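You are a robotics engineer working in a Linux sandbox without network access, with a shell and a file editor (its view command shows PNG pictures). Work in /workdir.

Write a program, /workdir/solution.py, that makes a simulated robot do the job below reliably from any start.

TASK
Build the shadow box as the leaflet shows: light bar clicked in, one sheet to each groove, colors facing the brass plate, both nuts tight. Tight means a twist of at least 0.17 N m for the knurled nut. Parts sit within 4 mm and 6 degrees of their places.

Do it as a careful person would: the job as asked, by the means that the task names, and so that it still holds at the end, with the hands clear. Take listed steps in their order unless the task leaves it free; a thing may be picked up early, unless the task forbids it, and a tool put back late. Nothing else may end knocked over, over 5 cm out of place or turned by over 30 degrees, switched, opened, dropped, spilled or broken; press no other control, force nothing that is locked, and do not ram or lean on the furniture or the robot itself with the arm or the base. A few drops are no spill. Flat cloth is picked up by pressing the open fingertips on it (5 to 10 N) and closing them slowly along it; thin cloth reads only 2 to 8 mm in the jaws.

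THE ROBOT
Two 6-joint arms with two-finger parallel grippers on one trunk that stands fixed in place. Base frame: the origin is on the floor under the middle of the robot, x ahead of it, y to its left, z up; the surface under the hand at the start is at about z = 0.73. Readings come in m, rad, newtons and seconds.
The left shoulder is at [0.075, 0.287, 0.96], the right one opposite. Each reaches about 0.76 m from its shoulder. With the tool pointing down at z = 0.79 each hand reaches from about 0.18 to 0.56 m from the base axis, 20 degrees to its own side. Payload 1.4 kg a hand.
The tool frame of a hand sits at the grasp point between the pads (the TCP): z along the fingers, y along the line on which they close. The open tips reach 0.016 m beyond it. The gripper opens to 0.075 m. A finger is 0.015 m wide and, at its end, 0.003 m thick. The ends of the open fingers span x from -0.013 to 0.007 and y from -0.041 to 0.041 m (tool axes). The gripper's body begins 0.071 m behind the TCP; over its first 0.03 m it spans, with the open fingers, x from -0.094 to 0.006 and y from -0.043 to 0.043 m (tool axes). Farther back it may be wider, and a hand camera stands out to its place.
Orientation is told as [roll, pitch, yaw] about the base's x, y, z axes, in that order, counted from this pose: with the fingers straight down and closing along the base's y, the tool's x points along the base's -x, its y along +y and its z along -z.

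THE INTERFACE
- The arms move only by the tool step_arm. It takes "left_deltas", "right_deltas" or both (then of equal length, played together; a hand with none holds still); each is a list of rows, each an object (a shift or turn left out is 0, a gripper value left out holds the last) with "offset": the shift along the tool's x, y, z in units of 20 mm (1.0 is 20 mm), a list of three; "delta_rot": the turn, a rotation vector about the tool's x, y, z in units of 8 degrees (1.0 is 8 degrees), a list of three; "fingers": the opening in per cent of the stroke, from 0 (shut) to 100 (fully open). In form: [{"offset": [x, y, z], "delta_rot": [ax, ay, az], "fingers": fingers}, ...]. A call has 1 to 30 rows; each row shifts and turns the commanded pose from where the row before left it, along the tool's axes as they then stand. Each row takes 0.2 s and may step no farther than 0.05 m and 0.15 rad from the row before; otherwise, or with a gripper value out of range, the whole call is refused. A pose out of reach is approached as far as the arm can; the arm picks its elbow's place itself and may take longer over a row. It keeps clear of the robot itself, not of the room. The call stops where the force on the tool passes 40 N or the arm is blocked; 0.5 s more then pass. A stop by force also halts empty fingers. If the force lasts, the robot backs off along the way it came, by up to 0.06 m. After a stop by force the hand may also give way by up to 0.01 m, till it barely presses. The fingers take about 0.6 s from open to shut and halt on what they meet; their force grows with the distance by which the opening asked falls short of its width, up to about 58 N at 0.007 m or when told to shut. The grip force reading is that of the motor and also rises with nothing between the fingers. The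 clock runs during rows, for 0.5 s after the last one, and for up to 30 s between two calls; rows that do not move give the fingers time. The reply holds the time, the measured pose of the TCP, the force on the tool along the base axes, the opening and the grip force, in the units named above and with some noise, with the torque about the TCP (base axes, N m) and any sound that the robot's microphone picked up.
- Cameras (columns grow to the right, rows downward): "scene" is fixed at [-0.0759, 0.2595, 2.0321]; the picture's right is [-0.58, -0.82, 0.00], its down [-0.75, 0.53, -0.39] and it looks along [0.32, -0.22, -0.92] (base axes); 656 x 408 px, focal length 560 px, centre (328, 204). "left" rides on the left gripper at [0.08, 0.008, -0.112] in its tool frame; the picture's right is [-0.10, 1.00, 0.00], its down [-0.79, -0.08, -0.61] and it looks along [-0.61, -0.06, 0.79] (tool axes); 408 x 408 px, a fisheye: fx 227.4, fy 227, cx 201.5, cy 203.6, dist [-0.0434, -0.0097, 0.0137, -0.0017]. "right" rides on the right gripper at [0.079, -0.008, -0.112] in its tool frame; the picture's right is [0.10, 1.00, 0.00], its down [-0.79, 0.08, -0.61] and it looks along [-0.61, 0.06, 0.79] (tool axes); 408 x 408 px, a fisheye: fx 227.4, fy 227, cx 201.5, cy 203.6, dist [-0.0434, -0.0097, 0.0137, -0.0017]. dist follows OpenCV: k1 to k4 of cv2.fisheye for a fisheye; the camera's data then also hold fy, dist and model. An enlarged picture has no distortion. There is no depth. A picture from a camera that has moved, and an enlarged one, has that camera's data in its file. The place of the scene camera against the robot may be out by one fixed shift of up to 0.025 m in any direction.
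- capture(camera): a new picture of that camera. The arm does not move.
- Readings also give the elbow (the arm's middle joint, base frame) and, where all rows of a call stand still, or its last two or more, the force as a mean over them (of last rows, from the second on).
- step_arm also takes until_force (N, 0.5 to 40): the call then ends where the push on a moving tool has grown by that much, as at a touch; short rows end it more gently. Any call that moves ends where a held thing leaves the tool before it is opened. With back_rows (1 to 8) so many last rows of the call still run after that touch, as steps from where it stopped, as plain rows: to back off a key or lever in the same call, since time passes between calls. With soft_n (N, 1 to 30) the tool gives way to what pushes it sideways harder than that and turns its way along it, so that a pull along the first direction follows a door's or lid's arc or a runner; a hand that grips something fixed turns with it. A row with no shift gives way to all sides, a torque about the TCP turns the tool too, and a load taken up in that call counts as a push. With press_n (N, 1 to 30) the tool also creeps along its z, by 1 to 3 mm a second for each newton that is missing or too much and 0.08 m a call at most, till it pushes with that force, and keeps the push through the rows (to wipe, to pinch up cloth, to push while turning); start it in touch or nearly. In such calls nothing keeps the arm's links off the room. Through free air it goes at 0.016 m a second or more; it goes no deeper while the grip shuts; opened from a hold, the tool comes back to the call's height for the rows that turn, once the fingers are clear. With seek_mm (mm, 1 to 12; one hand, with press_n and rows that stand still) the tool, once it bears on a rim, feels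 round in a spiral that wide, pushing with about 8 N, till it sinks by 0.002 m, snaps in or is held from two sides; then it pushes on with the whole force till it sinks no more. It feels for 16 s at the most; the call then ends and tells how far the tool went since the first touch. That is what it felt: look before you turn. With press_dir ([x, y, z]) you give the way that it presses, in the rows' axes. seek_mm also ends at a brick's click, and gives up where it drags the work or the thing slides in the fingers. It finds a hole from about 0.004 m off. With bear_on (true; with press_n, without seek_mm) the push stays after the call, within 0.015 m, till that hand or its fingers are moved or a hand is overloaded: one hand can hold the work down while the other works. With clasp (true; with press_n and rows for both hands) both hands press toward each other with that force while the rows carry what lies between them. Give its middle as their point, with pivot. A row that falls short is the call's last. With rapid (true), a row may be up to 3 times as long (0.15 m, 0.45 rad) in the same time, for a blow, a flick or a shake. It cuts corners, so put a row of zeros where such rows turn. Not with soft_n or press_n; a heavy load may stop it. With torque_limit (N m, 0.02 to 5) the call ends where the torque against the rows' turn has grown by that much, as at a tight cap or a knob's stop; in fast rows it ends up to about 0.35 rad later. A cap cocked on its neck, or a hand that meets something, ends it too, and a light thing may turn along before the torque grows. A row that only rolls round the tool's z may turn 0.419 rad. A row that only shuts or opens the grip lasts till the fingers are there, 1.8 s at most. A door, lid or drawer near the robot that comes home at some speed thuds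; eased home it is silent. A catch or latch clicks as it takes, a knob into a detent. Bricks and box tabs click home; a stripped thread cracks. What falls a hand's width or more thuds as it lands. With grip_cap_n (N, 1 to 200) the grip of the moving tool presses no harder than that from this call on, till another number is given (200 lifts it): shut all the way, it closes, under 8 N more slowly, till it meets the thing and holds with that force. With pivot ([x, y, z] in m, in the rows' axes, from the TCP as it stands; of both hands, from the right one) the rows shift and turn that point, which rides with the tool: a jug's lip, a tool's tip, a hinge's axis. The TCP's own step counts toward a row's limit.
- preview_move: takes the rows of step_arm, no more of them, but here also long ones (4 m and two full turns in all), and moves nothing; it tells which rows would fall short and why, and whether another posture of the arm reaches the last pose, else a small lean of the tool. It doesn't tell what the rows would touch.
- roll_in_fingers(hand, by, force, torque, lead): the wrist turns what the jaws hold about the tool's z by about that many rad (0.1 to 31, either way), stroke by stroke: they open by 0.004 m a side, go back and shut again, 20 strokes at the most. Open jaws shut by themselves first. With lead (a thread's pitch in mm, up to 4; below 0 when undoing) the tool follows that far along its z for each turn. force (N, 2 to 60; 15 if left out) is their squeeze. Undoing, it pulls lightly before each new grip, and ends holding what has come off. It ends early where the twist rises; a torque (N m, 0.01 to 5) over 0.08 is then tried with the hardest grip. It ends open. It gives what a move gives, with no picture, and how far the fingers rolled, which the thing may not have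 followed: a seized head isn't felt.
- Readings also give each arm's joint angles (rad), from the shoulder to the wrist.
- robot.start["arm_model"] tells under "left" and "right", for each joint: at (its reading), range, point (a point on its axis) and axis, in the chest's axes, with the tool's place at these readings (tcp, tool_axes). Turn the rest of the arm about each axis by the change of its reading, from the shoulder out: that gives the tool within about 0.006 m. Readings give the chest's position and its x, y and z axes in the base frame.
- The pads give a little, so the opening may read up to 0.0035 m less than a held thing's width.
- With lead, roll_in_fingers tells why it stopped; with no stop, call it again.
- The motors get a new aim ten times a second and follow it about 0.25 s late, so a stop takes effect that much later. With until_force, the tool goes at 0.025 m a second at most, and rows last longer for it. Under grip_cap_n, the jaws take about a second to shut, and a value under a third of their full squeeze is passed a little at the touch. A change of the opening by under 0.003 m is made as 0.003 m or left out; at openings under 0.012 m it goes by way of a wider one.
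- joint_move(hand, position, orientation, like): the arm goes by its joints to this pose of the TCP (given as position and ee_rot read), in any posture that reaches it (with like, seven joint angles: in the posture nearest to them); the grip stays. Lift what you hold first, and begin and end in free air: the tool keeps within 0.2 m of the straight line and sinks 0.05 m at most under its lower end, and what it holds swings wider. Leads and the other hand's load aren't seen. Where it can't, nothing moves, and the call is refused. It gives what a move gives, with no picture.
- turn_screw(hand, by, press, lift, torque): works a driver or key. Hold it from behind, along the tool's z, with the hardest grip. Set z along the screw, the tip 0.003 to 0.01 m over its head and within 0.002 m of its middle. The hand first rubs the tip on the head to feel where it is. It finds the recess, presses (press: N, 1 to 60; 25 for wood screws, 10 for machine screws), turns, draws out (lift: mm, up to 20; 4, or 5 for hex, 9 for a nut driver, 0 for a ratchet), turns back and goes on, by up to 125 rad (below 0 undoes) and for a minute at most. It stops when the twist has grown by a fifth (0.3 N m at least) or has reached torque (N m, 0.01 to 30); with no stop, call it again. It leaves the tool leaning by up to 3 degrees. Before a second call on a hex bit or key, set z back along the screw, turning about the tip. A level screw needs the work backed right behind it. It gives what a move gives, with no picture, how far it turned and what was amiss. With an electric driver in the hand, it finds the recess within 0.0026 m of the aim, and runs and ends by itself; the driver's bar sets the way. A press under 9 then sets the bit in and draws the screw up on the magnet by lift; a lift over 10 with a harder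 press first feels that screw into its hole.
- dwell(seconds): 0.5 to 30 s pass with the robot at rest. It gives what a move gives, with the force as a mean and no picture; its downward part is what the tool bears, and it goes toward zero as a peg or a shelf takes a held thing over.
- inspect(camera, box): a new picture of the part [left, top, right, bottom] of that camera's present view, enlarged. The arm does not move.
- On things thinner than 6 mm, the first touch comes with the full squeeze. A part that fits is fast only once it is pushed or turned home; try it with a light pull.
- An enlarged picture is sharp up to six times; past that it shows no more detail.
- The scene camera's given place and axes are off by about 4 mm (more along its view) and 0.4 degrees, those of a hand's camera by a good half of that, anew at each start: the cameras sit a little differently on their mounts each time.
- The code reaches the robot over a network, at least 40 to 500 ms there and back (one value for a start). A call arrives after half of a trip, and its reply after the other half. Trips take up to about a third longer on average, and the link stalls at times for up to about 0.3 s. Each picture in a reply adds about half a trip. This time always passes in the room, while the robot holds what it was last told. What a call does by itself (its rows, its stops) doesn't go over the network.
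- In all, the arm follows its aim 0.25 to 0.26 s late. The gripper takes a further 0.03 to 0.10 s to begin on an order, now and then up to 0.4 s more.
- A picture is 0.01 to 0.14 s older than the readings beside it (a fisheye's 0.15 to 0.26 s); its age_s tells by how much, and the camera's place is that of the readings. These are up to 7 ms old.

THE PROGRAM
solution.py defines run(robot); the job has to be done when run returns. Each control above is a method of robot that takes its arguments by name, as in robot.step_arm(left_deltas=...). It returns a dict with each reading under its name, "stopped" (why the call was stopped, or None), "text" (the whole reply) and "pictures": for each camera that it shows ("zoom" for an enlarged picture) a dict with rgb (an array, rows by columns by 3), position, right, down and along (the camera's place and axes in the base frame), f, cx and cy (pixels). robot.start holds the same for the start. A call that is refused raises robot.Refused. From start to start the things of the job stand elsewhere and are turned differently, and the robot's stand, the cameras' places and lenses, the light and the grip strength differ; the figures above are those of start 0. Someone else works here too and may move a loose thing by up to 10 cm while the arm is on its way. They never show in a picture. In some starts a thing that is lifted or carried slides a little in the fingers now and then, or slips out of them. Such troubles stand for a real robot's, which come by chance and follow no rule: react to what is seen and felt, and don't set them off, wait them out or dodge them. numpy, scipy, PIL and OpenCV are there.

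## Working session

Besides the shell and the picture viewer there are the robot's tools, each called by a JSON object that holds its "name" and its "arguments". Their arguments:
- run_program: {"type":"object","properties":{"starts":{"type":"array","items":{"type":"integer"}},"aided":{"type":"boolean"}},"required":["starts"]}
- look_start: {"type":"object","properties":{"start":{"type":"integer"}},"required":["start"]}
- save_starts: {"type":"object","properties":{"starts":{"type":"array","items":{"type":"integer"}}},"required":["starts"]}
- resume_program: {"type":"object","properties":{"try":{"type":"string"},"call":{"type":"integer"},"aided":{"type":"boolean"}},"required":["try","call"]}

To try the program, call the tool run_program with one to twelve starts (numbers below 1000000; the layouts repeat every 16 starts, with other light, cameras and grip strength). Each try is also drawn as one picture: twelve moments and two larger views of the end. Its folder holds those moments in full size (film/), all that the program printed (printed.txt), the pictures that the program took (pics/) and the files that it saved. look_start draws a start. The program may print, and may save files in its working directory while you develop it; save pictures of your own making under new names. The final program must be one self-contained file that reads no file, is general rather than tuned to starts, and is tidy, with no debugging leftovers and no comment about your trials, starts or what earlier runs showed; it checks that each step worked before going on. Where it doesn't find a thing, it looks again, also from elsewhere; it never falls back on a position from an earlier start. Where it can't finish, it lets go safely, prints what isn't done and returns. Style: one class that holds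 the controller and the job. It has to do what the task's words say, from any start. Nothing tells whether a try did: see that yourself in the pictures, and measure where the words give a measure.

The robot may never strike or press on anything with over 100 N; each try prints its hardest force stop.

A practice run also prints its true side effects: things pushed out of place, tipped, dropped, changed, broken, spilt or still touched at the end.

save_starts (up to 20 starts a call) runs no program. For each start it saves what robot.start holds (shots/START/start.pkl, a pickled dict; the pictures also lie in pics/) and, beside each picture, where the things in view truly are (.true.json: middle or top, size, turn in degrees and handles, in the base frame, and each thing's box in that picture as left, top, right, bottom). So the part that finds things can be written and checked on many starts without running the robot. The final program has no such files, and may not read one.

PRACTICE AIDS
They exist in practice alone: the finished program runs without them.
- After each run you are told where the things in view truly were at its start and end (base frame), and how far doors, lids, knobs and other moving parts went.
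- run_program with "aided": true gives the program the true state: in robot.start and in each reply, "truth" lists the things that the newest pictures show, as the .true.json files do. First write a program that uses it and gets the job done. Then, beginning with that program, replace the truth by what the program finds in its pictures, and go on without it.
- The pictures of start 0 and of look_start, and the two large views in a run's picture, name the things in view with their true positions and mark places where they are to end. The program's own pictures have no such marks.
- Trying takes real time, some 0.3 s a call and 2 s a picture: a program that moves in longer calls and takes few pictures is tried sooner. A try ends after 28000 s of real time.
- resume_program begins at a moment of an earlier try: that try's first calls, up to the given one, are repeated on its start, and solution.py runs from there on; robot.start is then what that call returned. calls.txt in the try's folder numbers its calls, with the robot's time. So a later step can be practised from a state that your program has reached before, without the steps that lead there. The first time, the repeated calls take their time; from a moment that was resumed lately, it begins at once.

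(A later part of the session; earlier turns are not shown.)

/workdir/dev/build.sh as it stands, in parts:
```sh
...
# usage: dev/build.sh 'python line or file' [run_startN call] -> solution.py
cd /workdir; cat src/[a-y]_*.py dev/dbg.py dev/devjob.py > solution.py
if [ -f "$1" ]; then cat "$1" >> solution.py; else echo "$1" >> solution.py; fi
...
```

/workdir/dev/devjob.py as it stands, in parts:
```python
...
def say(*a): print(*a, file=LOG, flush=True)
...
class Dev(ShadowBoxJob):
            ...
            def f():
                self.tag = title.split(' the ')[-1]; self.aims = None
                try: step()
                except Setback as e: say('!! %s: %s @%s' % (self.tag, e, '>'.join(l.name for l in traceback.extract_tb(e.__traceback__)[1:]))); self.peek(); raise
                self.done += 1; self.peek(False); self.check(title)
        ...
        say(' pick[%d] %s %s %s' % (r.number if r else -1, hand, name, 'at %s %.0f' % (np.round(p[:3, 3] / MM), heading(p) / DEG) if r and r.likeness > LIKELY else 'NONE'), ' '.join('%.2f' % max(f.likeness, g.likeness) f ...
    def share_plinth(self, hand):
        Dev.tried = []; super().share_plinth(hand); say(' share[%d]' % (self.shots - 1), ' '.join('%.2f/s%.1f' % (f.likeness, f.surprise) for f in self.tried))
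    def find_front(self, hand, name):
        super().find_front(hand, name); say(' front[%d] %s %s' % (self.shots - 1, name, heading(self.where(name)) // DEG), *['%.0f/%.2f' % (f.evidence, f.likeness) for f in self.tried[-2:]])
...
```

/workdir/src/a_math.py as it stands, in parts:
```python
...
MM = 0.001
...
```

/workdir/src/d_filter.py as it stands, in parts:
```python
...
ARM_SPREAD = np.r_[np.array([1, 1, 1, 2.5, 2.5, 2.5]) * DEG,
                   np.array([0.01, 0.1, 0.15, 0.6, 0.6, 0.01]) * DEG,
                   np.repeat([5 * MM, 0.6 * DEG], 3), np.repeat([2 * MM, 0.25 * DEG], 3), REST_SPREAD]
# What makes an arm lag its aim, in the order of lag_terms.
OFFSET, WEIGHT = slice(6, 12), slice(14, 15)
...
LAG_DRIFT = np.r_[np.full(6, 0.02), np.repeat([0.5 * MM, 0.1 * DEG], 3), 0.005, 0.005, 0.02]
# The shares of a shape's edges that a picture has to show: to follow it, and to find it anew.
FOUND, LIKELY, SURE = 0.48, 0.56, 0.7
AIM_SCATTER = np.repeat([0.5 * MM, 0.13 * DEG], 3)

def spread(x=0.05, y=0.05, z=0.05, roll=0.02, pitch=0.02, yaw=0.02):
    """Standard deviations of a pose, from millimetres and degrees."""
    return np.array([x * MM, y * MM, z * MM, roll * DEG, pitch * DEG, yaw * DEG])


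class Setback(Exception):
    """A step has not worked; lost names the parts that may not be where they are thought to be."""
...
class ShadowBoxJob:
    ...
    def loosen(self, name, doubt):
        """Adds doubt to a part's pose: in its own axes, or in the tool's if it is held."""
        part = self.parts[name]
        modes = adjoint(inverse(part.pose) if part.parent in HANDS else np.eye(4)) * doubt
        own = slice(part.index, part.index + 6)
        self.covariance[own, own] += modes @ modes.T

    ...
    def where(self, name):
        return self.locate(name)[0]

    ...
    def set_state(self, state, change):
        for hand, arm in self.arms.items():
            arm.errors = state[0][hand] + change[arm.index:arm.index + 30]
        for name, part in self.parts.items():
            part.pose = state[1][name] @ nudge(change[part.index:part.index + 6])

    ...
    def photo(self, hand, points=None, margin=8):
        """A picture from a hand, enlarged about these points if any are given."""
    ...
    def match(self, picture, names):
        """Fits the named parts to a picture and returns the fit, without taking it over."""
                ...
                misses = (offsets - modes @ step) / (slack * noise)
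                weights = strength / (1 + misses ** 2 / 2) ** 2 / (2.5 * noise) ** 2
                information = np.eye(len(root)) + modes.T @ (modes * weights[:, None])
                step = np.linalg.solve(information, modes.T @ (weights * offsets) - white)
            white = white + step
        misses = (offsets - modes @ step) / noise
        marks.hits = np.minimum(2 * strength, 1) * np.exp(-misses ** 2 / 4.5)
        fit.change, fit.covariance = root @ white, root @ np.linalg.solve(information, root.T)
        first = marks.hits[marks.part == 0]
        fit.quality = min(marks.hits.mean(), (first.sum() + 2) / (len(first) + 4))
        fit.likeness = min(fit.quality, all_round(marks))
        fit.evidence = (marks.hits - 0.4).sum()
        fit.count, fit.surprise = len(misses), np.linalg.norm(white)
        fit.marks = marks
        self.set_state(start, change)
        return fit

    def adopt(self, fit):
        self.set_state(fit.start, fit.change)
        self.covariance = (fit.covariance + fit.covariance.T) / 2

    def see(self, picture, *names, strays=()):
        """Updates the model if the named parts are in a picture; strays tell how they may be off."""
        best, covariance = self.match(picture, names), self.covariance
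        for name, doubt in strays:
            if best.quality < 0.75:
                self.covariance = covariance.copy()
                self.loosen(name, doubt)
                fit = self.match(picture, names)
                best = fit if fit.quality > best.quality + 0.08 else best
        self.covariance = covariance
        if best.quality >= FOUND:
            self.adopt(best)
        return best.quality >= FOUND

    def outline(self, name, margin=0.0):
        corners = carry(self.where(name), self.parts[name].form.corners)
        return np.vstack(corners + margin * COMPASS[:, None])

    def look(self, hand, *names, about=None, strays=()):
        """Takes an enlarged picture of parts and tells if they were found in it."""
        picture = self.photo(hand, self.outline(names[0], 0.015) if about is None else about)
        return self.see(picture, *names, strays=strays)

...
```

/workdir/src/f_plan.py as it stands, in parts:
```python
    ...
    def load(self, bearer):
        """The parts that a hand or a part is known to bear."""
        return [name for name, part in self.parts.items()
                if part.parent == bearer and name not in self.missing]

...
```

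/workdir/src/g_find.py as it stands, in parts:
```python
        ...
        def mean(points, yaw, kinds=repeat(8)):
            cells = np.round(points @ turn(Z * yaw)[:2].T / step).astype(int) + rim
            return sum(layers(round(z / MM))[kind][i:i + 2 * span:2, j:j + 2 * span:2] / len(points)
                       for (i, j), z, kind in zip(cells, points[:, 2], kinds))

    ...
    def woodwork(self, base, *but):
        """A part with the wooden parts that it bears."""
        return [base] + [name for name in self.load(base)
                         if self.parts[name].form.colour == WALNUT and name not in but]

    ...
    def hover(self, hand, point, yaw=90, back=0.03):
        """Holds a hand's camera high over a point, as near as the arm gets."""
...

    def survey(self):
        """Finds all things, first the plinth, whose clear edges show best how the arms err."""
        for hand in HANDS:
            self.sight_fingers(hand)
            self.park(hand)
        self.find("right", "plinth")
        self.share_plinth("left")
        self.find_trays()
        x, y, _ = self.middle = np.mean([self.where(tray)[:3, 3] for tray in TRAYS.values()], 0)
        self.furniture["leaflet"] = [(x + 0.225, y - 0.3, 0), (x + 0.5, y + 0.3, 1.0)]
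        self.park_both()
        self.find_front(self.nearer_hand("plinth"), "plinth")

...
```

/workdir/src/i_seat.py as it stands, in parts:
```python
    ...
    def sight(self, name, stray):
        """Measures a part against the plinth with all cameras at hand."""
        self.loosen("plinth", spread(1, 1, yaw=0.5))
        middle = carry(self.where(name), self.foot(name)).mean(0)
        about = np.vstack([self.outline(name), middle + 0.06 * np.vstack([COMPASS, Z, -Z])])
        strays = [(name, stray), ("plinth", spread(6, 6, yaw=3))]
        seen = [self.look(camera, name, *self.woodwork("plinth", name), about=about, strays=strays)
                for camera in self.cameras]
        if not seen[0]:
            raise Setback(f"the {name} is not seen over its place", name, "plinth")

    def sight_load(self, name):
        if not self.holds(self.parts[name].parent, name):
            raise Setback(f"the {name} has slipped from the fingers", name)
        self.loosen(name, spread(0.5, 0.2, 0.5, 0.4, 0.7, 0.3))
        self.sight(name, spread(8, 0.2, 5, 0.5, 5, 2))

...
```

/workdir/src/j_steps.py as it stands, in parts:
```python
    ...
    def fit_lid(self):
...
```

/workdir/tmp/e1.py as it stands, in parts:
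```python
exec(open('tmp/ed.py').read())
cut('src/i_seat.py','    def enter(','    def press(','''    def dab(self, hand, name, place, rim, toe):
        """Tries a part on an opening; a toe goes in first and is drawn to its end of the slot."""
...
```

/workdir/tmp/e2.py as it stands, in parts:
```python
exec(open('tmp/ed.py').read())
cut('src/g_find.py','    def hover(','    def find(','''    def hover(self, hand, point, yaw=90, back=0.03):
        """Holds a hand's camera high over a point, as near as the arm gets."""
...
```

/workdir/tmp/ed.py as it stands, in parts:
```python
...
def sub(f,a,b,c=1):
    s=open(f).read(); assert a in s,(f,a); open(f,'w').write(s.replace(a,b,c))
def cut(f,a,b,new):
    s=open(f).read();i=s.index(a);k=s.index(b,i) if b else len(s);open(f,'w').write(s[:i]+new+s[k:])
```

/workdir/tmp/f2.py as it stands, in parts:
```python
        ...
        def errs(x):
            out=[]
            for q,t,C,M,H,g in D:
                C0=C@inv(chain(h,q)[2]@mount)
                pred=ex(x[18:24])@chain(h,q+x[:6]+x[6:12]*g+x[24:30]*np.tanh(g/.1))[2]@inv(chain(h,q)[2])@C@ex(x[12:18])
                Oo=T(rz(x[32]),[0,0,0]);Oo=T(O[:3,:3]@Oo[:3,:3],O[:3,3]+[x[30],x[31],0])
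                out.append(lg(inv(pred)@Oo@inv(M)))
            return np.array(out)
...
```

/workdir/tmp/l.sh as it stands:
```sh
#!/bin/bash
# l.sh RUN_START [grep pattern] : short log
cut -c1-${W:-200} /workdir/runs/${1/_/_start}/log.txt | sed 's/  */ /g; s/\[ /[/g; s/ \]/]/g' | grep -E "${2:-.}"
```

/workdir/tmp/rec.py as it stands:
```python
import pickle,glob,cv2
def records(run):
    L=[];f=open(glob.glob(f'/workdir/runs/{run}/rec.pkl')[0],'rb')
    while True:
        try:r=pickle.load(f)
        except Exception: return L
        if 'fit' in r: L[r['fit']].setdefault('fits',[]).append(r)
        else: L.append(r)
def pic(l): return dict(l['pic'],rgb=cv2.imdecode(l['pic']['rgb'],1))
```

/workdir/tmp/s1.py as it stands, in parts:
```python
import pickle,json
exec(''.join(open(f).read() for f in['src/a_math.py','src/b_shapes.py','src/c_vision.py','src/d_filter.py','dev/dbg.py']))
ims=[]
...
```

```bash
cd /workdir; W=140 tmp/l.sh 031_16 '^==|^!!|pick|share|front\[|sorted|\?\?|step_arm'; W=100 tmp/l.sh 031_16 'off (light|right|left)' | cut -c1-40 | tr '\n' ';'; echo;  W=160 tmp/l.sh 031_16 '.' | awk '/rabbit: checkpoint/{f=1} f' | grep -vE ' grip' | head -100 | tail -82
```

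```text
 pick[4] right plinth at [302. -56. 730.] -171 0.09 0.74 ev 113/106
 share[7] 0.75/s2.5 0.84/s3.3 0.82/s3.3
 pick[12] left paper tray at [312. 242. 730.] -92 0.13 0.57 0.47 0.83 ev 249/-128
 pick[15] right wood tray at [312. -336. 730.] -94 0.12 0.62 0.46 0.48 0.29 0.31 0.45 0.42 0.40 ev 87/80
 pick[25] right lid NONE 0.31 0.37 0.31 0.28 0.10 0.06 0.36 0.09 0.05 ev -7/-8
 pick[35] right lid NONE 0.21 0.54 0.33 0.37 0.11 0.06 0.06 0.13 0.30 ev 28/29
 pick[45] right lid NONE 0.18 0.47 0.31 0.20 0.40 0.14 0.05 0.25 0.15 ev 29/29
 pick[55] right lid at [217. -332. 735.] -93 0.15 0.69 0.08 0.36 0.07 0.15 0.16 0.35 0.35 ev 67/66
 pick[64] right light bar at [325. -337. 735.] -93 0.68 0.60 0.04 0.00 0.00 0.00 0.23 0.00 0.00 0.07 0.32 0.33 0.21 0.57 0.25 0.00 ev 101/
 pick[82] right right nut at [331. -237. 735.] 36 0.05 0.70 0.49 0.25 0.00 0.00 ev 28/28
 pick[89] right left nut NONE 0.07 0.50 0.13 0.00 0.00 ev 7/7
 pick[95] right left nut at [315. -440. 735.] -44 0.06 0.59 0.00 0.00 0.00 ev 17/17
 front[99] plinth -172.0 153/0.81 108/0.65
== find the parts: checkpoint 132 t=120 cpu=20
== turn the plinth: checkpoint 158 t=158 cpu=21
 #196 step_arm: heard: snap
== click in the light bar: checkpoint 202 t=244 cpu=26
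== set in the right side: checkpoint 251 t=343 cpu=33
== set in the left side: checkpoint 283 t=402 cpu=38
 sorted [('moon', -62), ('fir', 62), ('squirrel', -124), ('cat', 124), ('rabbit', 0)]
 sorted [('back board', 128), ('front pane', 78)]
== tell the sheets apart: checkpoint 311 t=445 cpu=41
== slide in the back board: checkpoint 342 t=500 cpu=45
== slide in the moon: checkpoint 374 t=561 cpu=50
== slide in the fir: checkpoint 405 t=614 cpu=55
== slide in the squirrel: checkpoint 436 t=670 cpu=60
== slide in the cat: checkpoint 467 t=724 cpu=65
== slide in the rabbit: checkpoint 498 t=780 cpu=71
!! front pane: the front pane is not in its place @fit_sheet>leave>confirm
 ?? model off: left nut [18. 7. 0.]
== before recovery (): checkpoint 524 t=832 cpu=76
== slide in the front pane: checkpoint 550 t=879 cpu=80
!! lid: the lid is not seen over its place @fit_lid>bring>bring>sight_load>sight
 ?? model off: lid [7. -0. -23.] left nut [17. 7. 0.]
== before recovery ('lid', 'plinth'): checkpoint 565 t=910 cpu=83
 pick[225] left plinth at [287. -29. 730.] -90 0.74 ev 119/115
 front[226] plinth -90.0 132/0.76 102/0.71
!! lid: the lid is not seen over its place @fit_lid>bring>bring>sight_load>sight
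 ?? model off: lid [7. -1. -26.] left nut [17. 7. 0.]
== before recovery ('lid', 'plinth'): checkpoint 582 t=951 cpu=88
 pick[230] left plinth at [286. -29. 730.] -90 0.73 ev 112/111
 front[231] plinth -90.0 136/0.78 104/0.71
!! lid: the lid is not seen over its place @fit_lid>bring>bring>sight_load>sight
 ?? model off: lid [7. -3. -23.] left nut [17. 7. 0.]
== before recovery ('lid', 'plinth'): checkpoint 599 t=992 cpu=92
 pick[235] left plinth at [286. -29. 730.] -90 0.75 ev 120/114
 front[236] plinth -90.0 137/0.77 109/0.72
!! lid: the lid is not seen over its place @fit_lid>bring>bring>sight_load>sight
 ?? model off: lid [7. -3. -24.] left nut [17. 7. 0.]
== before recovery ('lid', 'plinth'): checkpoint 616 t=1033 cpu=96
 pick[240] left plinth at [287. -28. 730.] -90 0.69 0.34 0.21 0.14 0.08 0.22 0.23 0.05 0.13 ev 115/112
 front[249] plinth -90.0 140/0.79 108/0.73
!! lid: the lid is not seen over its place @fit_lid>bring>bring>sight_load>sight
 ?? model off: lid [7. -4. -22.] left nut [17. 7. 0.]
 off light bar [0.1 -0.1 0.8] [-0.24 0.0; off light bar [-1.2 -2.2 2.5] [-0.41 0.; off light bar [-0.5 0.8 -1.5] [0. 0.16 ; off light bar [-0.9 -2.3 3.1] [-0.39 0.; off light bar [0.1 -0.6 -0.3] [-0.11 -0; off light bar [-1.1 -1.9 3.] [-0.39 0.6; off light bar [0.4 0.6 -0.3] [0.04 0.03; off light bar [3. -4. 6.7] [-1.06 -0.67; off light bar [0.4 0.1 -0.5] [0.22 -0.3; off light bar [1.3 -4.4 6.3] [-0.83 -0.; off light bar [-1.1 0.2 -0.9] [-0.11 0.; off light bar [-0.5 -1.3 3.] [-0.29 0.3; off light bar [0.7 -1.1 0.8] [-0.35 -0.; off light bar [0.1 1.4 2.4] [0.19 0.02 ; off light bar [-0.1 0.5 3.7] [0.08 0.13; off light bar [0.7 2. 1.7] [0.3 -0.15 0; off light bar [-0. 0.6 3.6] [0.08 0.01 ; off light bar [0.8 2.7 -0.2] [0.36 -0.2; off light bar [-0.4 -0.3 0.2] [0.44 -0.; off light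 bar [-0.3 0.1 1.] [-0. -0. -0; off right side [-0.3 0.1 -0.6] [0.01 0.; off right side [-1.7 0.1 12.] [-0.17 0.; off right side [-1.2 -0.4 5.1] [-0.17 0; off right side [-1.4 -0.3 0.9] [-0.17 0; off right side [-1.1 0.1 0.2] [0.06 0.0; off right side [-0.7 0.6 0.5] [-0.04 -0; off right side [0.3 0.1 0.1] [0.09 -0.0; off left side [-0.6 0.1 -0.2] [-0.28 0.; off left side [-0.3 -0. 10.9] [0. 0.34 ; off left side [-0. 0.1 3.3] [-0.07 0.26; off left side [0.2 0.3 0.2] [-0.07 0.15; off left side [-0.2 0.7 -0.2] [-0.01 0.; off left side [0.5 -0.4 0.2] [-0.04 -0.; off left side [0.1 -0.3 0.2] [-0.02 0.0;
 truth#514 front pane [250 -29 939 -88]
 move#514 right rows 4 at [244 -30 996] lag [-0.4 -0.5 -0.1 -0.1 -0.1 0.1] F [0.6 2. -0.2] Tz 0.03 gap 1.4
 see[208] left q0.66/0.66/0.67 n558 s2.1 front pane [-0.5 -0.5 -1.] [-0.17 0.14 0.04]; plinth [-0.1 -0. -0.] [0.01 -0.02 0.04] 0.86/233 0.20/31 0.44/100 
 rel [0.4 -0.7 121.] [-0.06 0.07 0.09]
 see[209] right q0.62/0.63/0.63 n466 s1.5 front pane [0.5 0.4 0.1] [0.2 -0.13 -0.05]; plinth [0.4 0.6 0.2] [0.1 -0.01 -0.04] 0.70/123 0.61/41 0.52/166 0.72/
 rel [0.5 -0.6 120.9] [0.05 -0.05 0.08]
 move#517 right rows 4 at [244 -29 992] lag [-0.6 0.1 0.2 -0. 0.1 0.1] F [-0.4 -0.5 0.7] Tz -0.01 gap 1.4
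 off front pane [0. -0.8 0.2] [-0.07 -0.05 0.08]
 truth#518 front pane [250 -28 925 -89]
 move#518 right rows 8 at [244 -29 982] lag [-0.4 0. 0.2 0.1 0. -0.3] F [1.8 1.9 0.5] Tz 0.04 gap 1.4
 off front pane [-0.1 -0.5 107.3] [-0.03 0.04 -0.28]
 truth#519 front pane [250 -28 916 -89]
 move#519 right rows 2 at [244 -28 973] lag [-0.7 0.8 -0.2 0.1 0. -0.3] F [0.7 1.9 0.8] Tz 0.01 gap 1.4
 off front pane [-1. -0.9 97.8] [-0.01 0.14 -0.29]
 truth#520 front pane [250 -27 895 -89]
 move#520 right rows 4 at [243 -28 952] lag [-1.1 1.5 1.5 0.3 -0.2 -0.2] F [1.3 0.4 0.3] Tz 0.04 gap 1.4
 off front pane [-2. -0.8 76.6] [0.18 0.28 -0.21]
 truth#521 front pane [249 -27 819 -89]
 move#521 right rows 13 at [243 -28 876] lag [-1.3 1.6 0. 0.1 -0. -0.2] F [0.6 0. 0.5] Tz 0.03 gap 1.4
 off front pane [-1.7 -1.3 1.1] [0.05 0.07 -0.24]
 see[210] left q0.54/0.55/0.53 n699 s4.2 front pane [-1.2 0.5 0.5] [-0.17 0.15 -0.03]; plinth [-3.8 -1.9 -1.] [-0.16 0.28 0.33] 0.84/92 0.54/316 0.31/176 
 rel [0.5 1. 2.5] [0.04 -0.07 -0.6]
 see[211] right q0.46/0.76 n484 s5.1 front pane [10.9 0.1 5.7] [-0.09 -0.03 0.06]; plinth [2.7 1.6 0.1] [0.03 0.16 -0.18] 0.80/125 0.88/65 0.60/113 0.79/18
 rel [8.8 -0.6 8.1] [-0.08 -0.26 -0.36]
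 off front pane [8.8 -0.6 8.1] [-0.08 -0.26 -0.36]
!! front pane: the front pane is not in its place @fit_sheet>leave>confirm
 ?? model off: left nut [18. 7. 0.]
== before recovery (): checkpoint 524 t=832 cpu=76
 move#525 left rows 1 at [156 146 992] lag [0.2 0.1 -0.3 0.1 0. 0.1] F [-0.6 -0.7 -0.1] Tz -0.01 gap 74.9
 move#526 right rows 1 at [243 -26 878] lag [0.4 0.1 0.8 0.1 -0.1 -0.] F [1.3 0.1 0.3] Tz 0.03 gap 1.4
 move#527 left rows 21 at [210 439 1021] lag [0.4 -0.6 -0. -0. -0.1 0.2] F [-0.4 -2.1 -1.2] Tz -0.01 gap 74.9
 truth#528 front pane [250 -26 940 -89]
 move#528 right rows 15 at [244 -27 997] lag [1. -0.3 -0.1 -0. 0. -0.1] F [-1.3 -2.8 -2.] Tz 0.00 gap 1.4
 truth#529 front pane [249 -17 940 -89]
 move#529 right rows 3 at [243 -18 998] lag [-0.7 0.6 0. -0.1 0.1 -0.3] F [-2.3 -3.3 -2.9] Tz 0.01 gap 1.4
 move#531 left rows 21 at [153 147 996] lag [-1. 0.5 -0.5 0.1 0.2 0.] F [0.2 0.1 0.8] Tz 0.02 gap 74.9
 watch left True -65
 see[212] left q0.49/0.73/0.48 n554 s3.3 front pane [-13.7 -0.7 -6.5] [-0.05 0.78 0.3]; plinth [-3.2 -0.8 -2.8] [-0.07 0.28 0.23] 0.82/244 0.34/31 0.63/9
 rel [-11.7 -0.8 125.3] [0.11 0.59 -0.16]
 see[213] right q0.63/0.66/0.65 n432 s2.0 front pane [1.5 0. 0.1] [0.09 -0.14 -0.29]; plinth [2.1 0.1 -0.] [0.03 -0.08 -0.35] 0.76/120 0.67/31 0.54/154 0.
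 rel [-11.8 -0.8 125.4] [0.16 0.53 -0.1]
 truth#534 front pane [248 -25 937 -88]
 move#534 right rows 5 at [243 -26 995] lag [-0.4 1.3 0.6 0.2 -0.1 0.1] F [0.3 2.1 0.] Tz -0.05 gap 1.4
 see[214] left q0.71/0.65/0.71 n585 s1.8 front pane [0.9 -0.3 -0.4] [0.09 -0.18 0.06]; plinth [-0. 0.3 -0.1] [0.04 0.01 -0.06] 0.85/234 0.28/55 0.66/106 
 rel [-0.7 -0.6 122.3] [0.19 0.01 0.17]
 see[215] right q0.61/0.65/0.65 n434 s4.0 front pane [0.3 0.2 0.6] [0.09 0. 0.01]; plinth [1.7 0.9 0.1] [0.03 -0.01 -0.14] 0.80/128 0.66/27 0.48/168 0.75/111
 rel [-1.9 -1.3 122.8] [0.25 0.02 0.32]
 truth#537 front pane [248 -27 931 -88]
 move#537 right rows 5 at [243 -28 989] lag [-1.4 0.1 -0.4 -0.1 -0.1 0.1] F [0.9 1.9 1.] Tz -0.01 gap 1.4
 off front pane [0.1 -1.2 -0.4] [0.08 -0.08 0.09]
 truth#538 front pane [249 -28 922 -88]
 move#538 right rows 7 at [244 -29 980] lag [-0.7 -1.1 0.7 -0.1 -0.1 0.] F [0.6 1.8 -0.2] Tz 0.00 gap 1.4
 off front pane [1.4 -0.5 107.7] [0.08 -0.07 0.01]
 truth#539 front pane [249 -28 913 -88]
 move#539 right rows 2 at [244 -28 970] lag [-0.9 -0.4 0.3 0. -0.2 0.] F [0.2 1.9 0.4] Tz -0.03 gap 1.4
 off front pane [0.5 -0.6 98.3] [0.16 0.03 -0.01]
 truth#540 front pane [249 -27 892 -88]
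 move#540 right rows 4 at [243 -28 949] lag [-1.9 0.5 1.6 0.3 -0.1 0.2] F [-0.1 0.2 0.5] Tz -0.03 gap 1.4
 off front pane [-0.9 -1.6 76.6] [0.12 0.3 0.13]
 truth#541 front pane [249 -27 816 -89]
 move#541 right rows 13 at [243 -28 873] lag [-1.3 0.6 -0.2 0.1 0.1 -0.1] F [0.2 1. 0.8] Tz -0.01 gap 1.4
 off front pane [-0.4 -1.2 0.8] [-0.04 0.12 -0.19]
 see[216] left q0.73/0.72/0.73 n687 s2.4 front pane [-0.3 1.3 0.5] [0.04 -0.04 0.03]; plinth [-0.2 0.4 -0.5] [0.05 0.11 0.02] 0.87/87 0.76/314 0.61/171 0.7
 rel [-0.6 -0.3 1.9] [-0.05 -0.03 -0.19]
 see[217] right q0.75/0.77/0.77 n471 s2.2 front pane [-0.8 -0.2 0.9] [-0.09 0.21 -0.04]; plinth [-0.5 0.2 0.2] [-0.14 0.24 -0.05] 0.86/102 0.89/71 0.62/107
 rel [-1. -0.8 2.5] [-0. -0.06 -0.17]
 off front pane [-1. -0.8 2.5] [-0. -0.06 -0.17]
 move#544 right rows 1 at [244 -27 874] lag [0.6 1. 0.6 0. -0.2 -0.] F [1.6 1.5 0.6] Tz 0.04 gap 1.4
 move#546 right rows 8 at [245 -27 913] lag [0.7 0. -0.1 0.1 -0.1 -0.] F [0. 0.4 -1.7] Tz -0.02 gap 6.8
 see[218] left q0.78 n767 s3.0 front pane [0.6 -0.3 -0.9] [-0.12 0.26 -0.29]; plinth [0.6 -0.3 -0.9] [-0.05 0.21 -0.21] 0.86/96 0.87/329 0.60/171 0.72/171
 rel [-0. -0. 0.1] [-0.07 0.05 -0.08]
 see[219] right q0.73/0.74/0.72 n611 s3.1 front pane [-0.2 1.2 1.2] [0.26 0.05 0.17]; plinth [-0.3 1.4 1.] [0.15 -0.05 0.08] 0.83/156 0.85/92 0.64/177 0.
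 rel [0. -0.2 0.4] [0.04 0.15 0.01]
 off front pane [0. -0.2 0.4] [0.04 0.15 0.01]
 move#549 left rows 21 at [208 439 1020] lag [-1.1 0.1 0.6 0.3 -0.3 0.6] F [0. -1.3 -1.4] Tz 0.00 gap 74.9
== slide in the front pane: checkpoint 550 t=879 cpu=80
 move#552 right rows 24 at [208 -328 807] lag [-1.2 -0.4 -0.3 -0.3 -0. 0.2] F [0.6 1. -0.7] Tz -0.01 gap 35.6
 see[220] right q0.71 n231 s1.6 lid [1.4 2.7 1.8] [0.11 -0.09 -0.58] 
 move#554 right rows 6 at [210 -328 795] lag [-0.5 0.3 0. 0. 0.1 -0.2] F [-0.9 0.7 0.4] Tz 0.05 gap 35.6
 see[221] right q0.69 n227 s0.5 lid [-0.3 -0.1 -0.1] [0.07 -0.02 -0.04] 
 move#556 right rows 7 at [212 -328 773] lag [1. 0.5 -0.4 0.1 -0. -0.1] F [0. 0.7 1.4] Tz 0.00 gap 35.6
 move#558 right rows 1 at [211 -328 772] lag [0. 0.3 -0.1 -0.1 0. 0.1] F [-0.4 1.1 0.5] Tz -0.01 gap 22.7
```

```bash
cd /workdir; W=190 tmp/l.sh 031_16 '.' | awk '/move#558/{f=1} f' | head -16; python3 tmp/w.py 3 1.0 031_16=220,221,222,223,210,211 
```

```text
 move#558 right rows 1 at [211 -328 772] lag [0. 0.3 -0.1 -0.1 0. 0.1] F [-0.4 1.1 0.5] Tz -0.01 gap 22.7
 truth#559 shadow box lid [220 -324 800 -92]
 move#559 right rows 9 at [208 -328 820] lag [-2.8 -0.3 -2.2 0.2 0.6 -0.3] F [0. 1. -3.5] Tz 0.00 gap 22.7
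 truth#560 shadow box lid [293 -26 928 -86]
 move#560 right rows 27 at [285 -29 949] lag [-1.2 1.5 0.2 0.6 0.3 0.1] F [-0.8 -1.8 -2.9] Tz 0.05 gap 22.7
 grip left 75.0 -> 74.9 (0 N)
 move#562 left rows 20 at [184 137 1022] lag [1.4 0.8 -0.5 0.3 0.4 -0.] F [1. 0.3 0.4] Tz 0.00 gap 74.9
 watch left True -60
 see[222] left q0.16/0.27/0.25 n617 s2.1 FAIL lid [-0. 0. 0.] [0. 0. 0.]; plinth [0. 0. 0.] [-0. -0. -0.] 0.26/295 0.64/126 0.74/100 0.80/96
 see[223] right q0.33/0.52/0.33 n251 s2.3 lid [-3.6 0.4 9.6] [0.5 -4.3 0.45]; plinth [-0. -0. -0.] [-0. 0. -0.01] 0.52/251 0.00/0 0.00/0 0.00/0
 rel [-5.8 -0.8 52.2] [0.29 -3.76 0.57]
!! lid: the lid is not seen over its place @fit_lid>bring>bring>sight_load>sight
 ?? model off: lid [7. -0. -23.] left nut [17. 7. 0.]
== before recovery ('lid', 'plinth'): checkpoint 565 t=910 cpu=83
 move#566 left rows 1 at [184 137 1022] lag [0.2 0.2 0. 0. -0.1 0.2] F [0.5 -0.6 0.4] Tz -0.01 gap 74.9
 move#567 right rows 1 at [285 -28 949] lag [0.2 -0.5 0.3 0. 0. -0.] F [-1.1 -0.7 -2.7] Tz -0.01 gap 22.7
```

View /workdir/tmp/m.png

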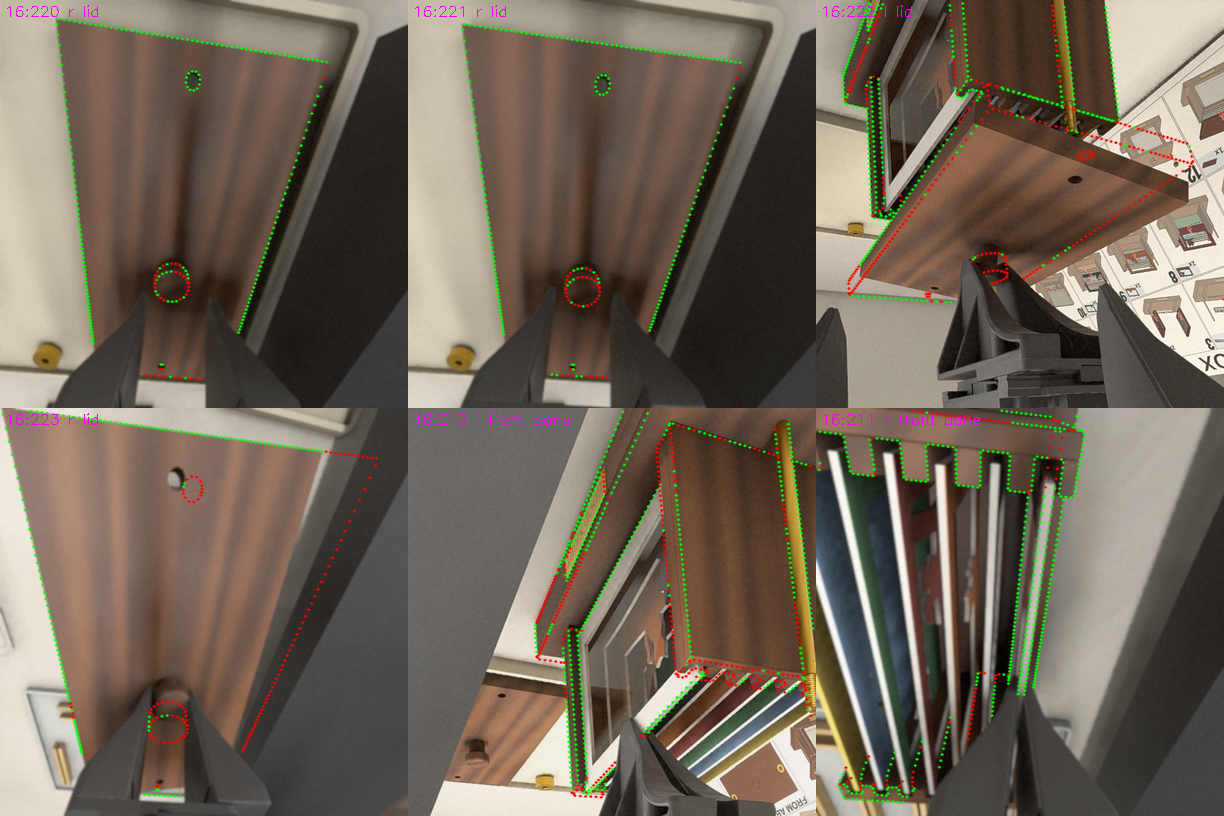

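```bash
cd /workdir; python3 tmp/w.py 3 1.0 031_16=206,208,214,216,218,215; W=210 tmp/l.sh 031_16 'see\[(1[6-9].|20.)\] right' | sed 's/\[[-0-9. ]*\] \[[-0-9. ]*\]//g' | head -40
```

```text
 see[160] right q0.67/0.50/0.67 n1127 s1.7 moon ; plinth  0.78/48 0.55/348 0.73/463 0.72/268
 see[162] right q0.69/0.68/0.69 n1164 s1.2 moon ; plinth  0.85/59 0.59/347 0.72/487 0.71/271
 see[166] right q0.75/0.49/0.75 n923 s1.2 fir ; plinth  0.78/231 0.56/61 0.76/481 0.73/150
 see[168] right q0.75/0.75/0.75 n944 s0.8 fir ; plinth  0.77/219 0.55/80 0.78/486 0.73/159
 see[170] right q0.65/0.47/0.65 n1076 s1.7 fir ; plinth  0.74/43 0.60/362 0.71/405 0.63/266
 see[172] right q0.66/0.66/0.66 n1121 s1.4 fir ; plinth  0.84/58 0.61/373 0.69/425 0.63/265
 see[176] right q0.77 n864 s1.0 squirrel ; plinth  0.80/230 0.56/65 0.78/422 0.76/147
 see[178] right q0.75 n905 s0.9 squirrel ; plinth  0.80/231 0.52/86 0.78/435 0.75/153
 see[180] right q0.61/0.61/0.61 n1015 s1.1 squirrel ; plinth  0.75/48 0.62/367 0.72/340 0.43/260
 see[182] right q0.62/0.62/0.62 n1066 s0.9 squirrel ; plinth  0.76/66 0.64/370 0.71/369 0.44/261
 see[186] right q0.59/0.59/0.72 n766 s1.8 cat ; plinth  0.74/230 0.54/53 0.75/347 0.68/136
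 see[188] right q0.70/0.60/0.70 n802 s2.6 cat ; plinth  0.70/231 0.55/74 0.76/359 0.68/138
 see[190] right q0.63/0.63/0.63 n917 s0.9 cat ; plinth  0.84/61 0.64/359 0.71/259 0.48/238
 see[192] right q0.64/0.64/0.64 n983 s1.1 cat ; plinth  0.83/76 0.65/362 0.68/307 0.52/238
 see[196] right q0.70/0.60/0.71 n659 s2.7 rabbit ; plinth  0.81/229 0.55/47 0.70/268 0.61/115
 see[198] right q0.65/0.69/0.65 n697 s1.8 rabbit ; plinth  0.79/228 0.55/69 0.68/280 0.61/120
 see[200] right q0.59/0.58/0.59 n797 s2.1 rabbit ; plinth  0.64/76 0.63/346 0.63/185 0.46/190
 see[202] right q0.59/0.59/0.59 n871 s1.3 rabbit ; plinth  0.77/86 0.62/352 0.61/245 0.44/188
 see[204] right q0.71 n162 s0.8 front pane  
 see[205] right q0.68 n164 s0.7 front pane  
 see[207] right q0.63/0.36/0.66 n453 s2.1 front pane ; plinth  0.75/124 0.66/35 0.58/166 0.68/128
 see[209] right q0.62/0.63/0.63 n466 s1.5 front pane ; plinth  0.70/123 0.61/41 0.52/166 0.72/136
```

View /workdir/tmp/m.png

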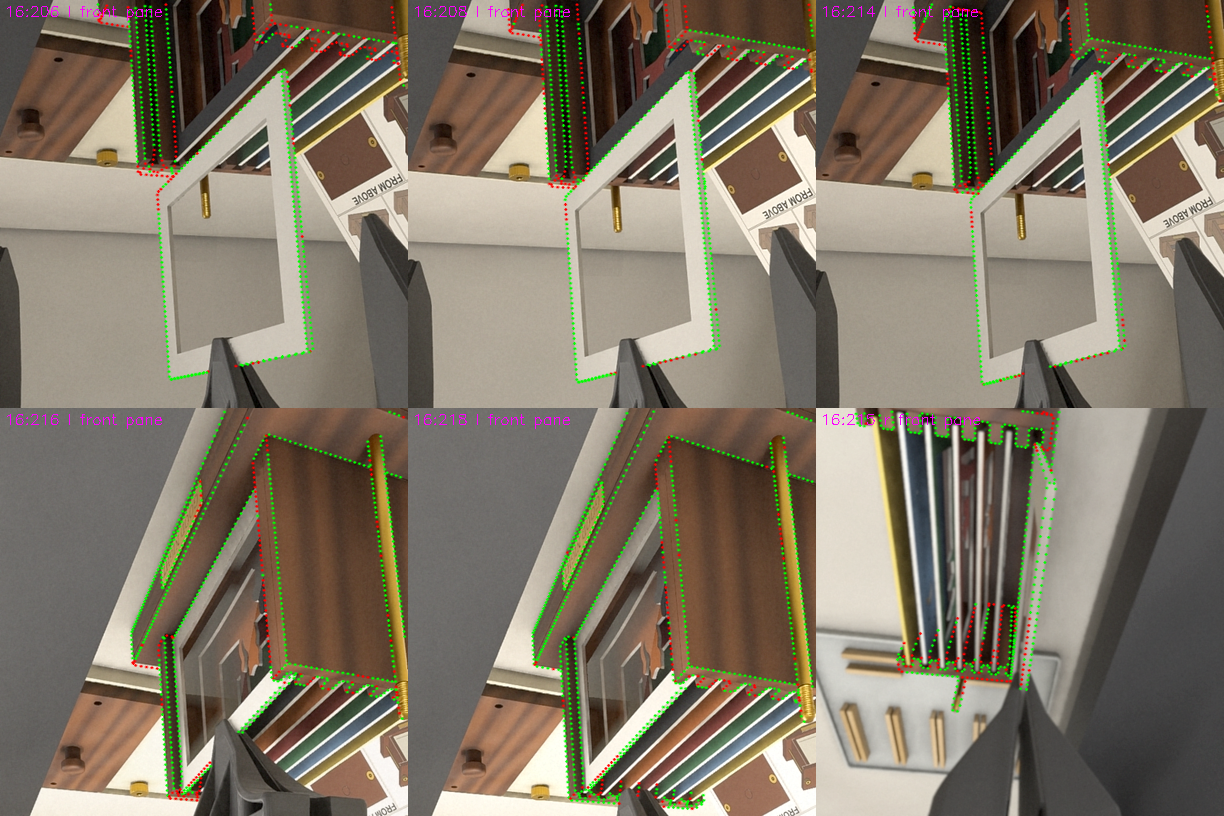

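```bash
cd /workdir; python3 tmp/w.py 4 0.85 031_16=4,15,25,35,45,55,82,95
```

```text
(no output)
```

View /workdir/tmp/m.png

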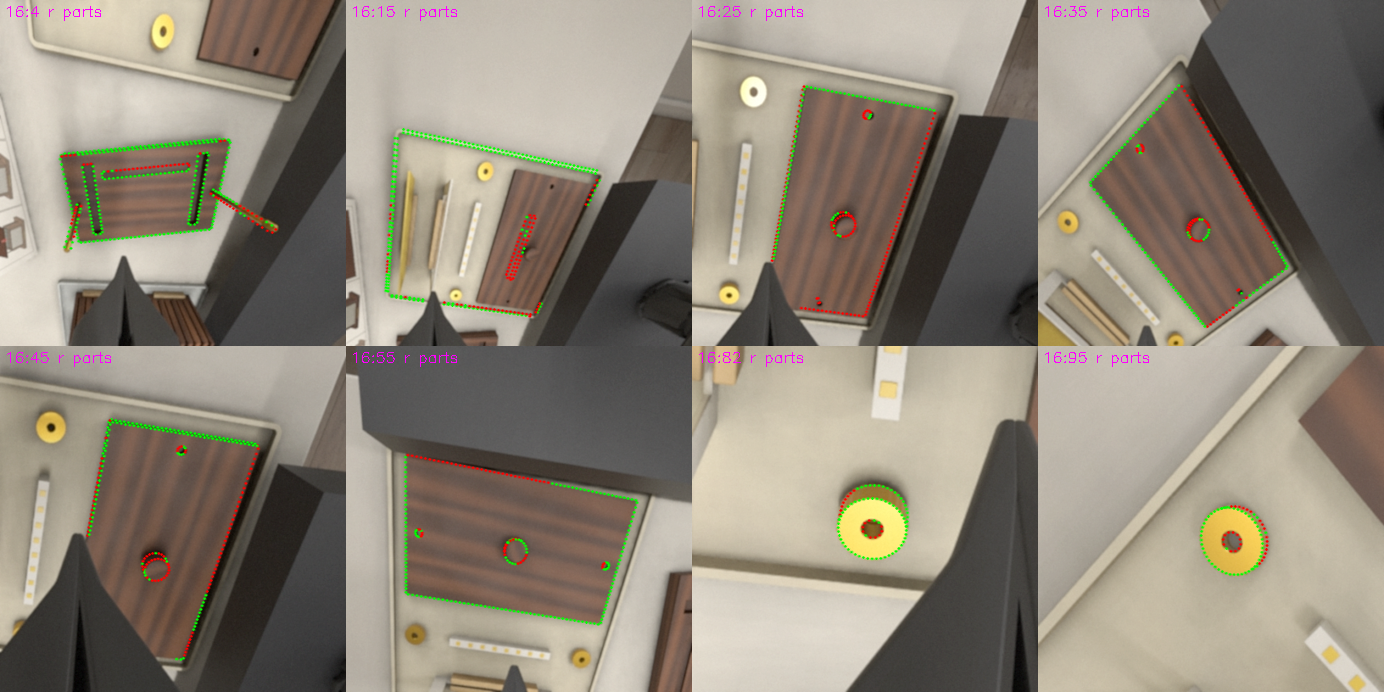

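```bash
cd /workdir; cat > tmp/e3.py <<'EOF'
exec(open('tmp/ed.py').read())
cut('src/d_filter.py','    def see(','    def outline(','''    def match_astray(self, picture, names, strays, jitter):
        """Like match, but allows for an arm that errs more than thought and for parts gone astray."""
        state, covariance = self.state(), self.covariance.copy()
        own = np.arange(30) + self.arms[picture["hand"]].index
        self.covariance[own, own] += ARM_STRAY ** 2
        for name, doubt in strays:
            self.loosen(name, doubt)
        values, vectors = np.linalg.eigh(self.covariance - covariance)
        change = jitter * vectors @ self.rng.normal(0, np.sqrt(abs(values)))
        self.set_state(state, change)
        fit = self.match(picture, names)
        self.set_state(state, 0 * change)
        self.covariance = covariance
        return fit

    def see(self, picture, *names, strays=()):
        """Updates the model if the named parts are in a picture; strays tell how they may be off."""
        best = self.match(picture, names)
        for jitter, stray in product((0, 1, 1, 1, 1), [[], *zip(strays)]):
            if best.quality < (LIKELY if jitter else CLEAR):
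                fit = self.match_astray(picture, names, stray, jitter)
                best = fit if fit.quality > best.quality + 0.05 else best
        if best.quality >= FOUND:
            self.adopt(best)
        return best.quality >= FOUND

''')
sub('src/d_filter.py','''        first = marks.hits[marks.part == 0]
        fit.quality = min(marks.hits.mean(), (first.sum() + 2) / (len(first) + 4))
''','''        groups = marks.hits[marks.part == 0], marks.hits[marks.part > 0]
        fit.quality = min(marks.hits.mean(), *[(hits.sum() + 9) / (len(hits) + 10) for hits in groups])
''')
sub('src/d_filter.py','''# The shares of a shape's edges that a picture has to show: to follow it, and to find it anew.
FOUND, LIKELY, SURE = 0.48, 0.56, 0.7
''','''# The shares of a shape's edges that a picture has to show: to follow it, and to find it anew.
FOUND, LIKELY, SURE, CLEAR = 0.48, 0.56, 0.7, 0.75
''')
sub('src/d_filter.py','''# What makes an arm lag''','''ARM_STRAY = ARM_SPREAD * np.repeat([0.1, 0.1, 0.1, 0, 2], 6)
# What makes an arm lag''')
cut('src/g_find.py','    def share_plinth(','    def survey(','''    def calibrate(self, hand):
        """Shows a hand the plinth from two sides, which tells how its arm errs."""
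        views = 0
        for yaw in (90, 20, 55, 0):
            self.hover(hand, self.where("plinth")[:3, 3], yaw)
            fits = [self.match(self.photo(hand, self.outline("plinth", margin)), ["plinth"])
                    for margin in (0.05, 0.03, 0.01)]
            fit = max(fits, key=lambda fit: fit.likeness)
            if fit.likeness > LIKELY:
                self.adopt(fit)
            views += self.look(hand, "plinth")
            if views == 2:
                return
        raise Setback(f"the {hand} camera does not see the plinth", "plinth")

''')
sub('src/g_find.py','''        self.share_plinth("left")
''','''        self.calibrate("right")
        self.calibrate("left")
''')
sub('src/i_seat.py','''        seen = [self.look(camera, name, *self.woodwork("plinth", name), about=about, strays=strays)
                for camera in self.cameras]
        if not seen[0]:
            raise Setback(f"the {name} is not seen over its place", name, "plinth")
''','''        for _ in range(2):
            seen = [self.look(camera, name, *self.woodwork("plinth", name), about=about,
                              strays=strays) for camera in self.cameras]
            if seen[0]:
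                return
        raise Setback(f"the {name} is not seen over its place", name, "plinth")
''')
sub('src/i_seat.py','spread(8, 0.2, 5, 0.5, 5, 2)','spread(7, 0.2, 5, 0.5, 7, 2)')
sub('dev/devjob.py','''    def share_plinth(self, hand):
        Dev.tried = []; super().share_plinth(hand); say(' share[%d]' % (self.shots - 1), ' '.join('%.2f/s%.1f' % (f.likeness, f.surprise) for f in self.tried))
''','')
EOF
python3 tmp/e3.py; cat > dev/e17.py <<'EOF'
PEEK=False
_play=Dev.play
def tl(j): say('RES',j.robot.n,[ (np.round(np.array(t['centre'])/MM),t['yaw'],t.get('tilt'),t['foot_top_z']) for t in j.robot.truth if 'lid' in t['name']], j.arms['right'].gap, j.arms['right'].force)
def body(j):
    def play(self,hand,path,*a,**k):
        if hand=='right' and 'lid' in self.load(hand) and len(path)>20:
            for i in range(0,len(path),3): _play(self,hand,path[i:i+3],*a,**k); tl(self)
        else: _play(self,hand,path,*a,**k)
    Dev.play=play
    j.fit_lid(); tl(j)
EOF
dev/build.sh dev/e17.py 031_start16 550
```

```text
built
```

{"name": "resume_program", "arguments": {"try": "031_start16", "call": 550, "aided": true}}

```text
start 16: the program ran to its end; ended at 924 s after 25 calls; force stops 0; side effects: shadow lid is still touched; picture: runs/032_start16/film.png
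truly, at the start (base frame, m): shadow box plinth middle [0.324, -0.066, 0.813], turned -170.0 degrees; grooved side middle [0.235, 0.145, 0.801], turned -90.0 degrees; grooved side middle [0.385, 0.145, 0.801], turned -90.0 degrees; rabbit paper-cut middle [0.312, 0.278, 0.791], turned -90.0 degrees; cat paper-cut middle [0.436, 0.278, 0.791], turned -90.0 degrees; squirrel paper-cut middle [0.188, 0.278, 0.791], turned -90.0 degrees; fir paper-cut middle [0.374, 0.278, 0.791], turned -90.0 degrees; moon paper-cut middle [0.249, 0.278, 0.791], turned -90.0 degrees; front pane middle [0.385, -0.33, 0.791], turned -92.0 degrees; back board middle [0.433, -0.332, 0.791], turned -92.0 degrees; shadow box lid middle [0.222, -0.324, 0.753], turned -92.0 degrees; light bar middle [0.329, -0.328, 0.744], turned -92.0 degrees; knurled nut middle [0.333, -0.227, 0.742], turned 88.0 degrees; knurled nut middle [0.326, -0.429, 0.742], turned 88.0 degrees; woodwork tray middle [0.305, -0.327, 0.742], turned -92.0 degrees; paper-cut tray middle [0.31, 0.24, 0.742], turned -90.0 degrees
truly, at the end (base frame, m): shadow box plinth middle [0.292, -0.027, 0.813], turned -89.0 degrees; grooved side middle [0.29, 0.051, 0.805], turned -89.0 degrees; grooved side middle [0.294, -0.105, 0.805], turned 91.0 degrees; rabbit paper-cut middle [0.263, -0.028, 0.813], turned -88.0 degrees; cat paper-cut middle [0.278, -0.026, 0.813], turned -88.0 degrees; squirrel paper-cut middle [0.292, -0.027, 0.813], turned -88.0 degrees; fir paper-cut middle [0.306, -0.026, 0.813], turned -88.0 degrees; moon paper-cut middle [0.32, -0.028, 0.813], turned -89.0 degrees; front pane middle [0.25, -0.027, 0.813], turned -89.0 degrees; back board middle [0.333, -0.024, 0.813], turned -88.0 degrees; shadow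 box lid middle [0.295, -0.025, 0.928], turned -87.0 degrees; light bar middle [0.327, -0.026, 0.762], turned 91.0 degrees; knurled nut middle [0.333, -0.227, 0.742], turned 88.0 degrees; knurled nut middle [0.326, -0.429, 0.742], turned 88.0 degrees; paper-cut tray middle [0.337, 0.239, 0.742], turned -89.0 degrees; shadow box leaflet middle [0.608, -0.153, 0.863], turned -87.0 degrees
<run_path>.Setback: the lid is not seen over its place
```

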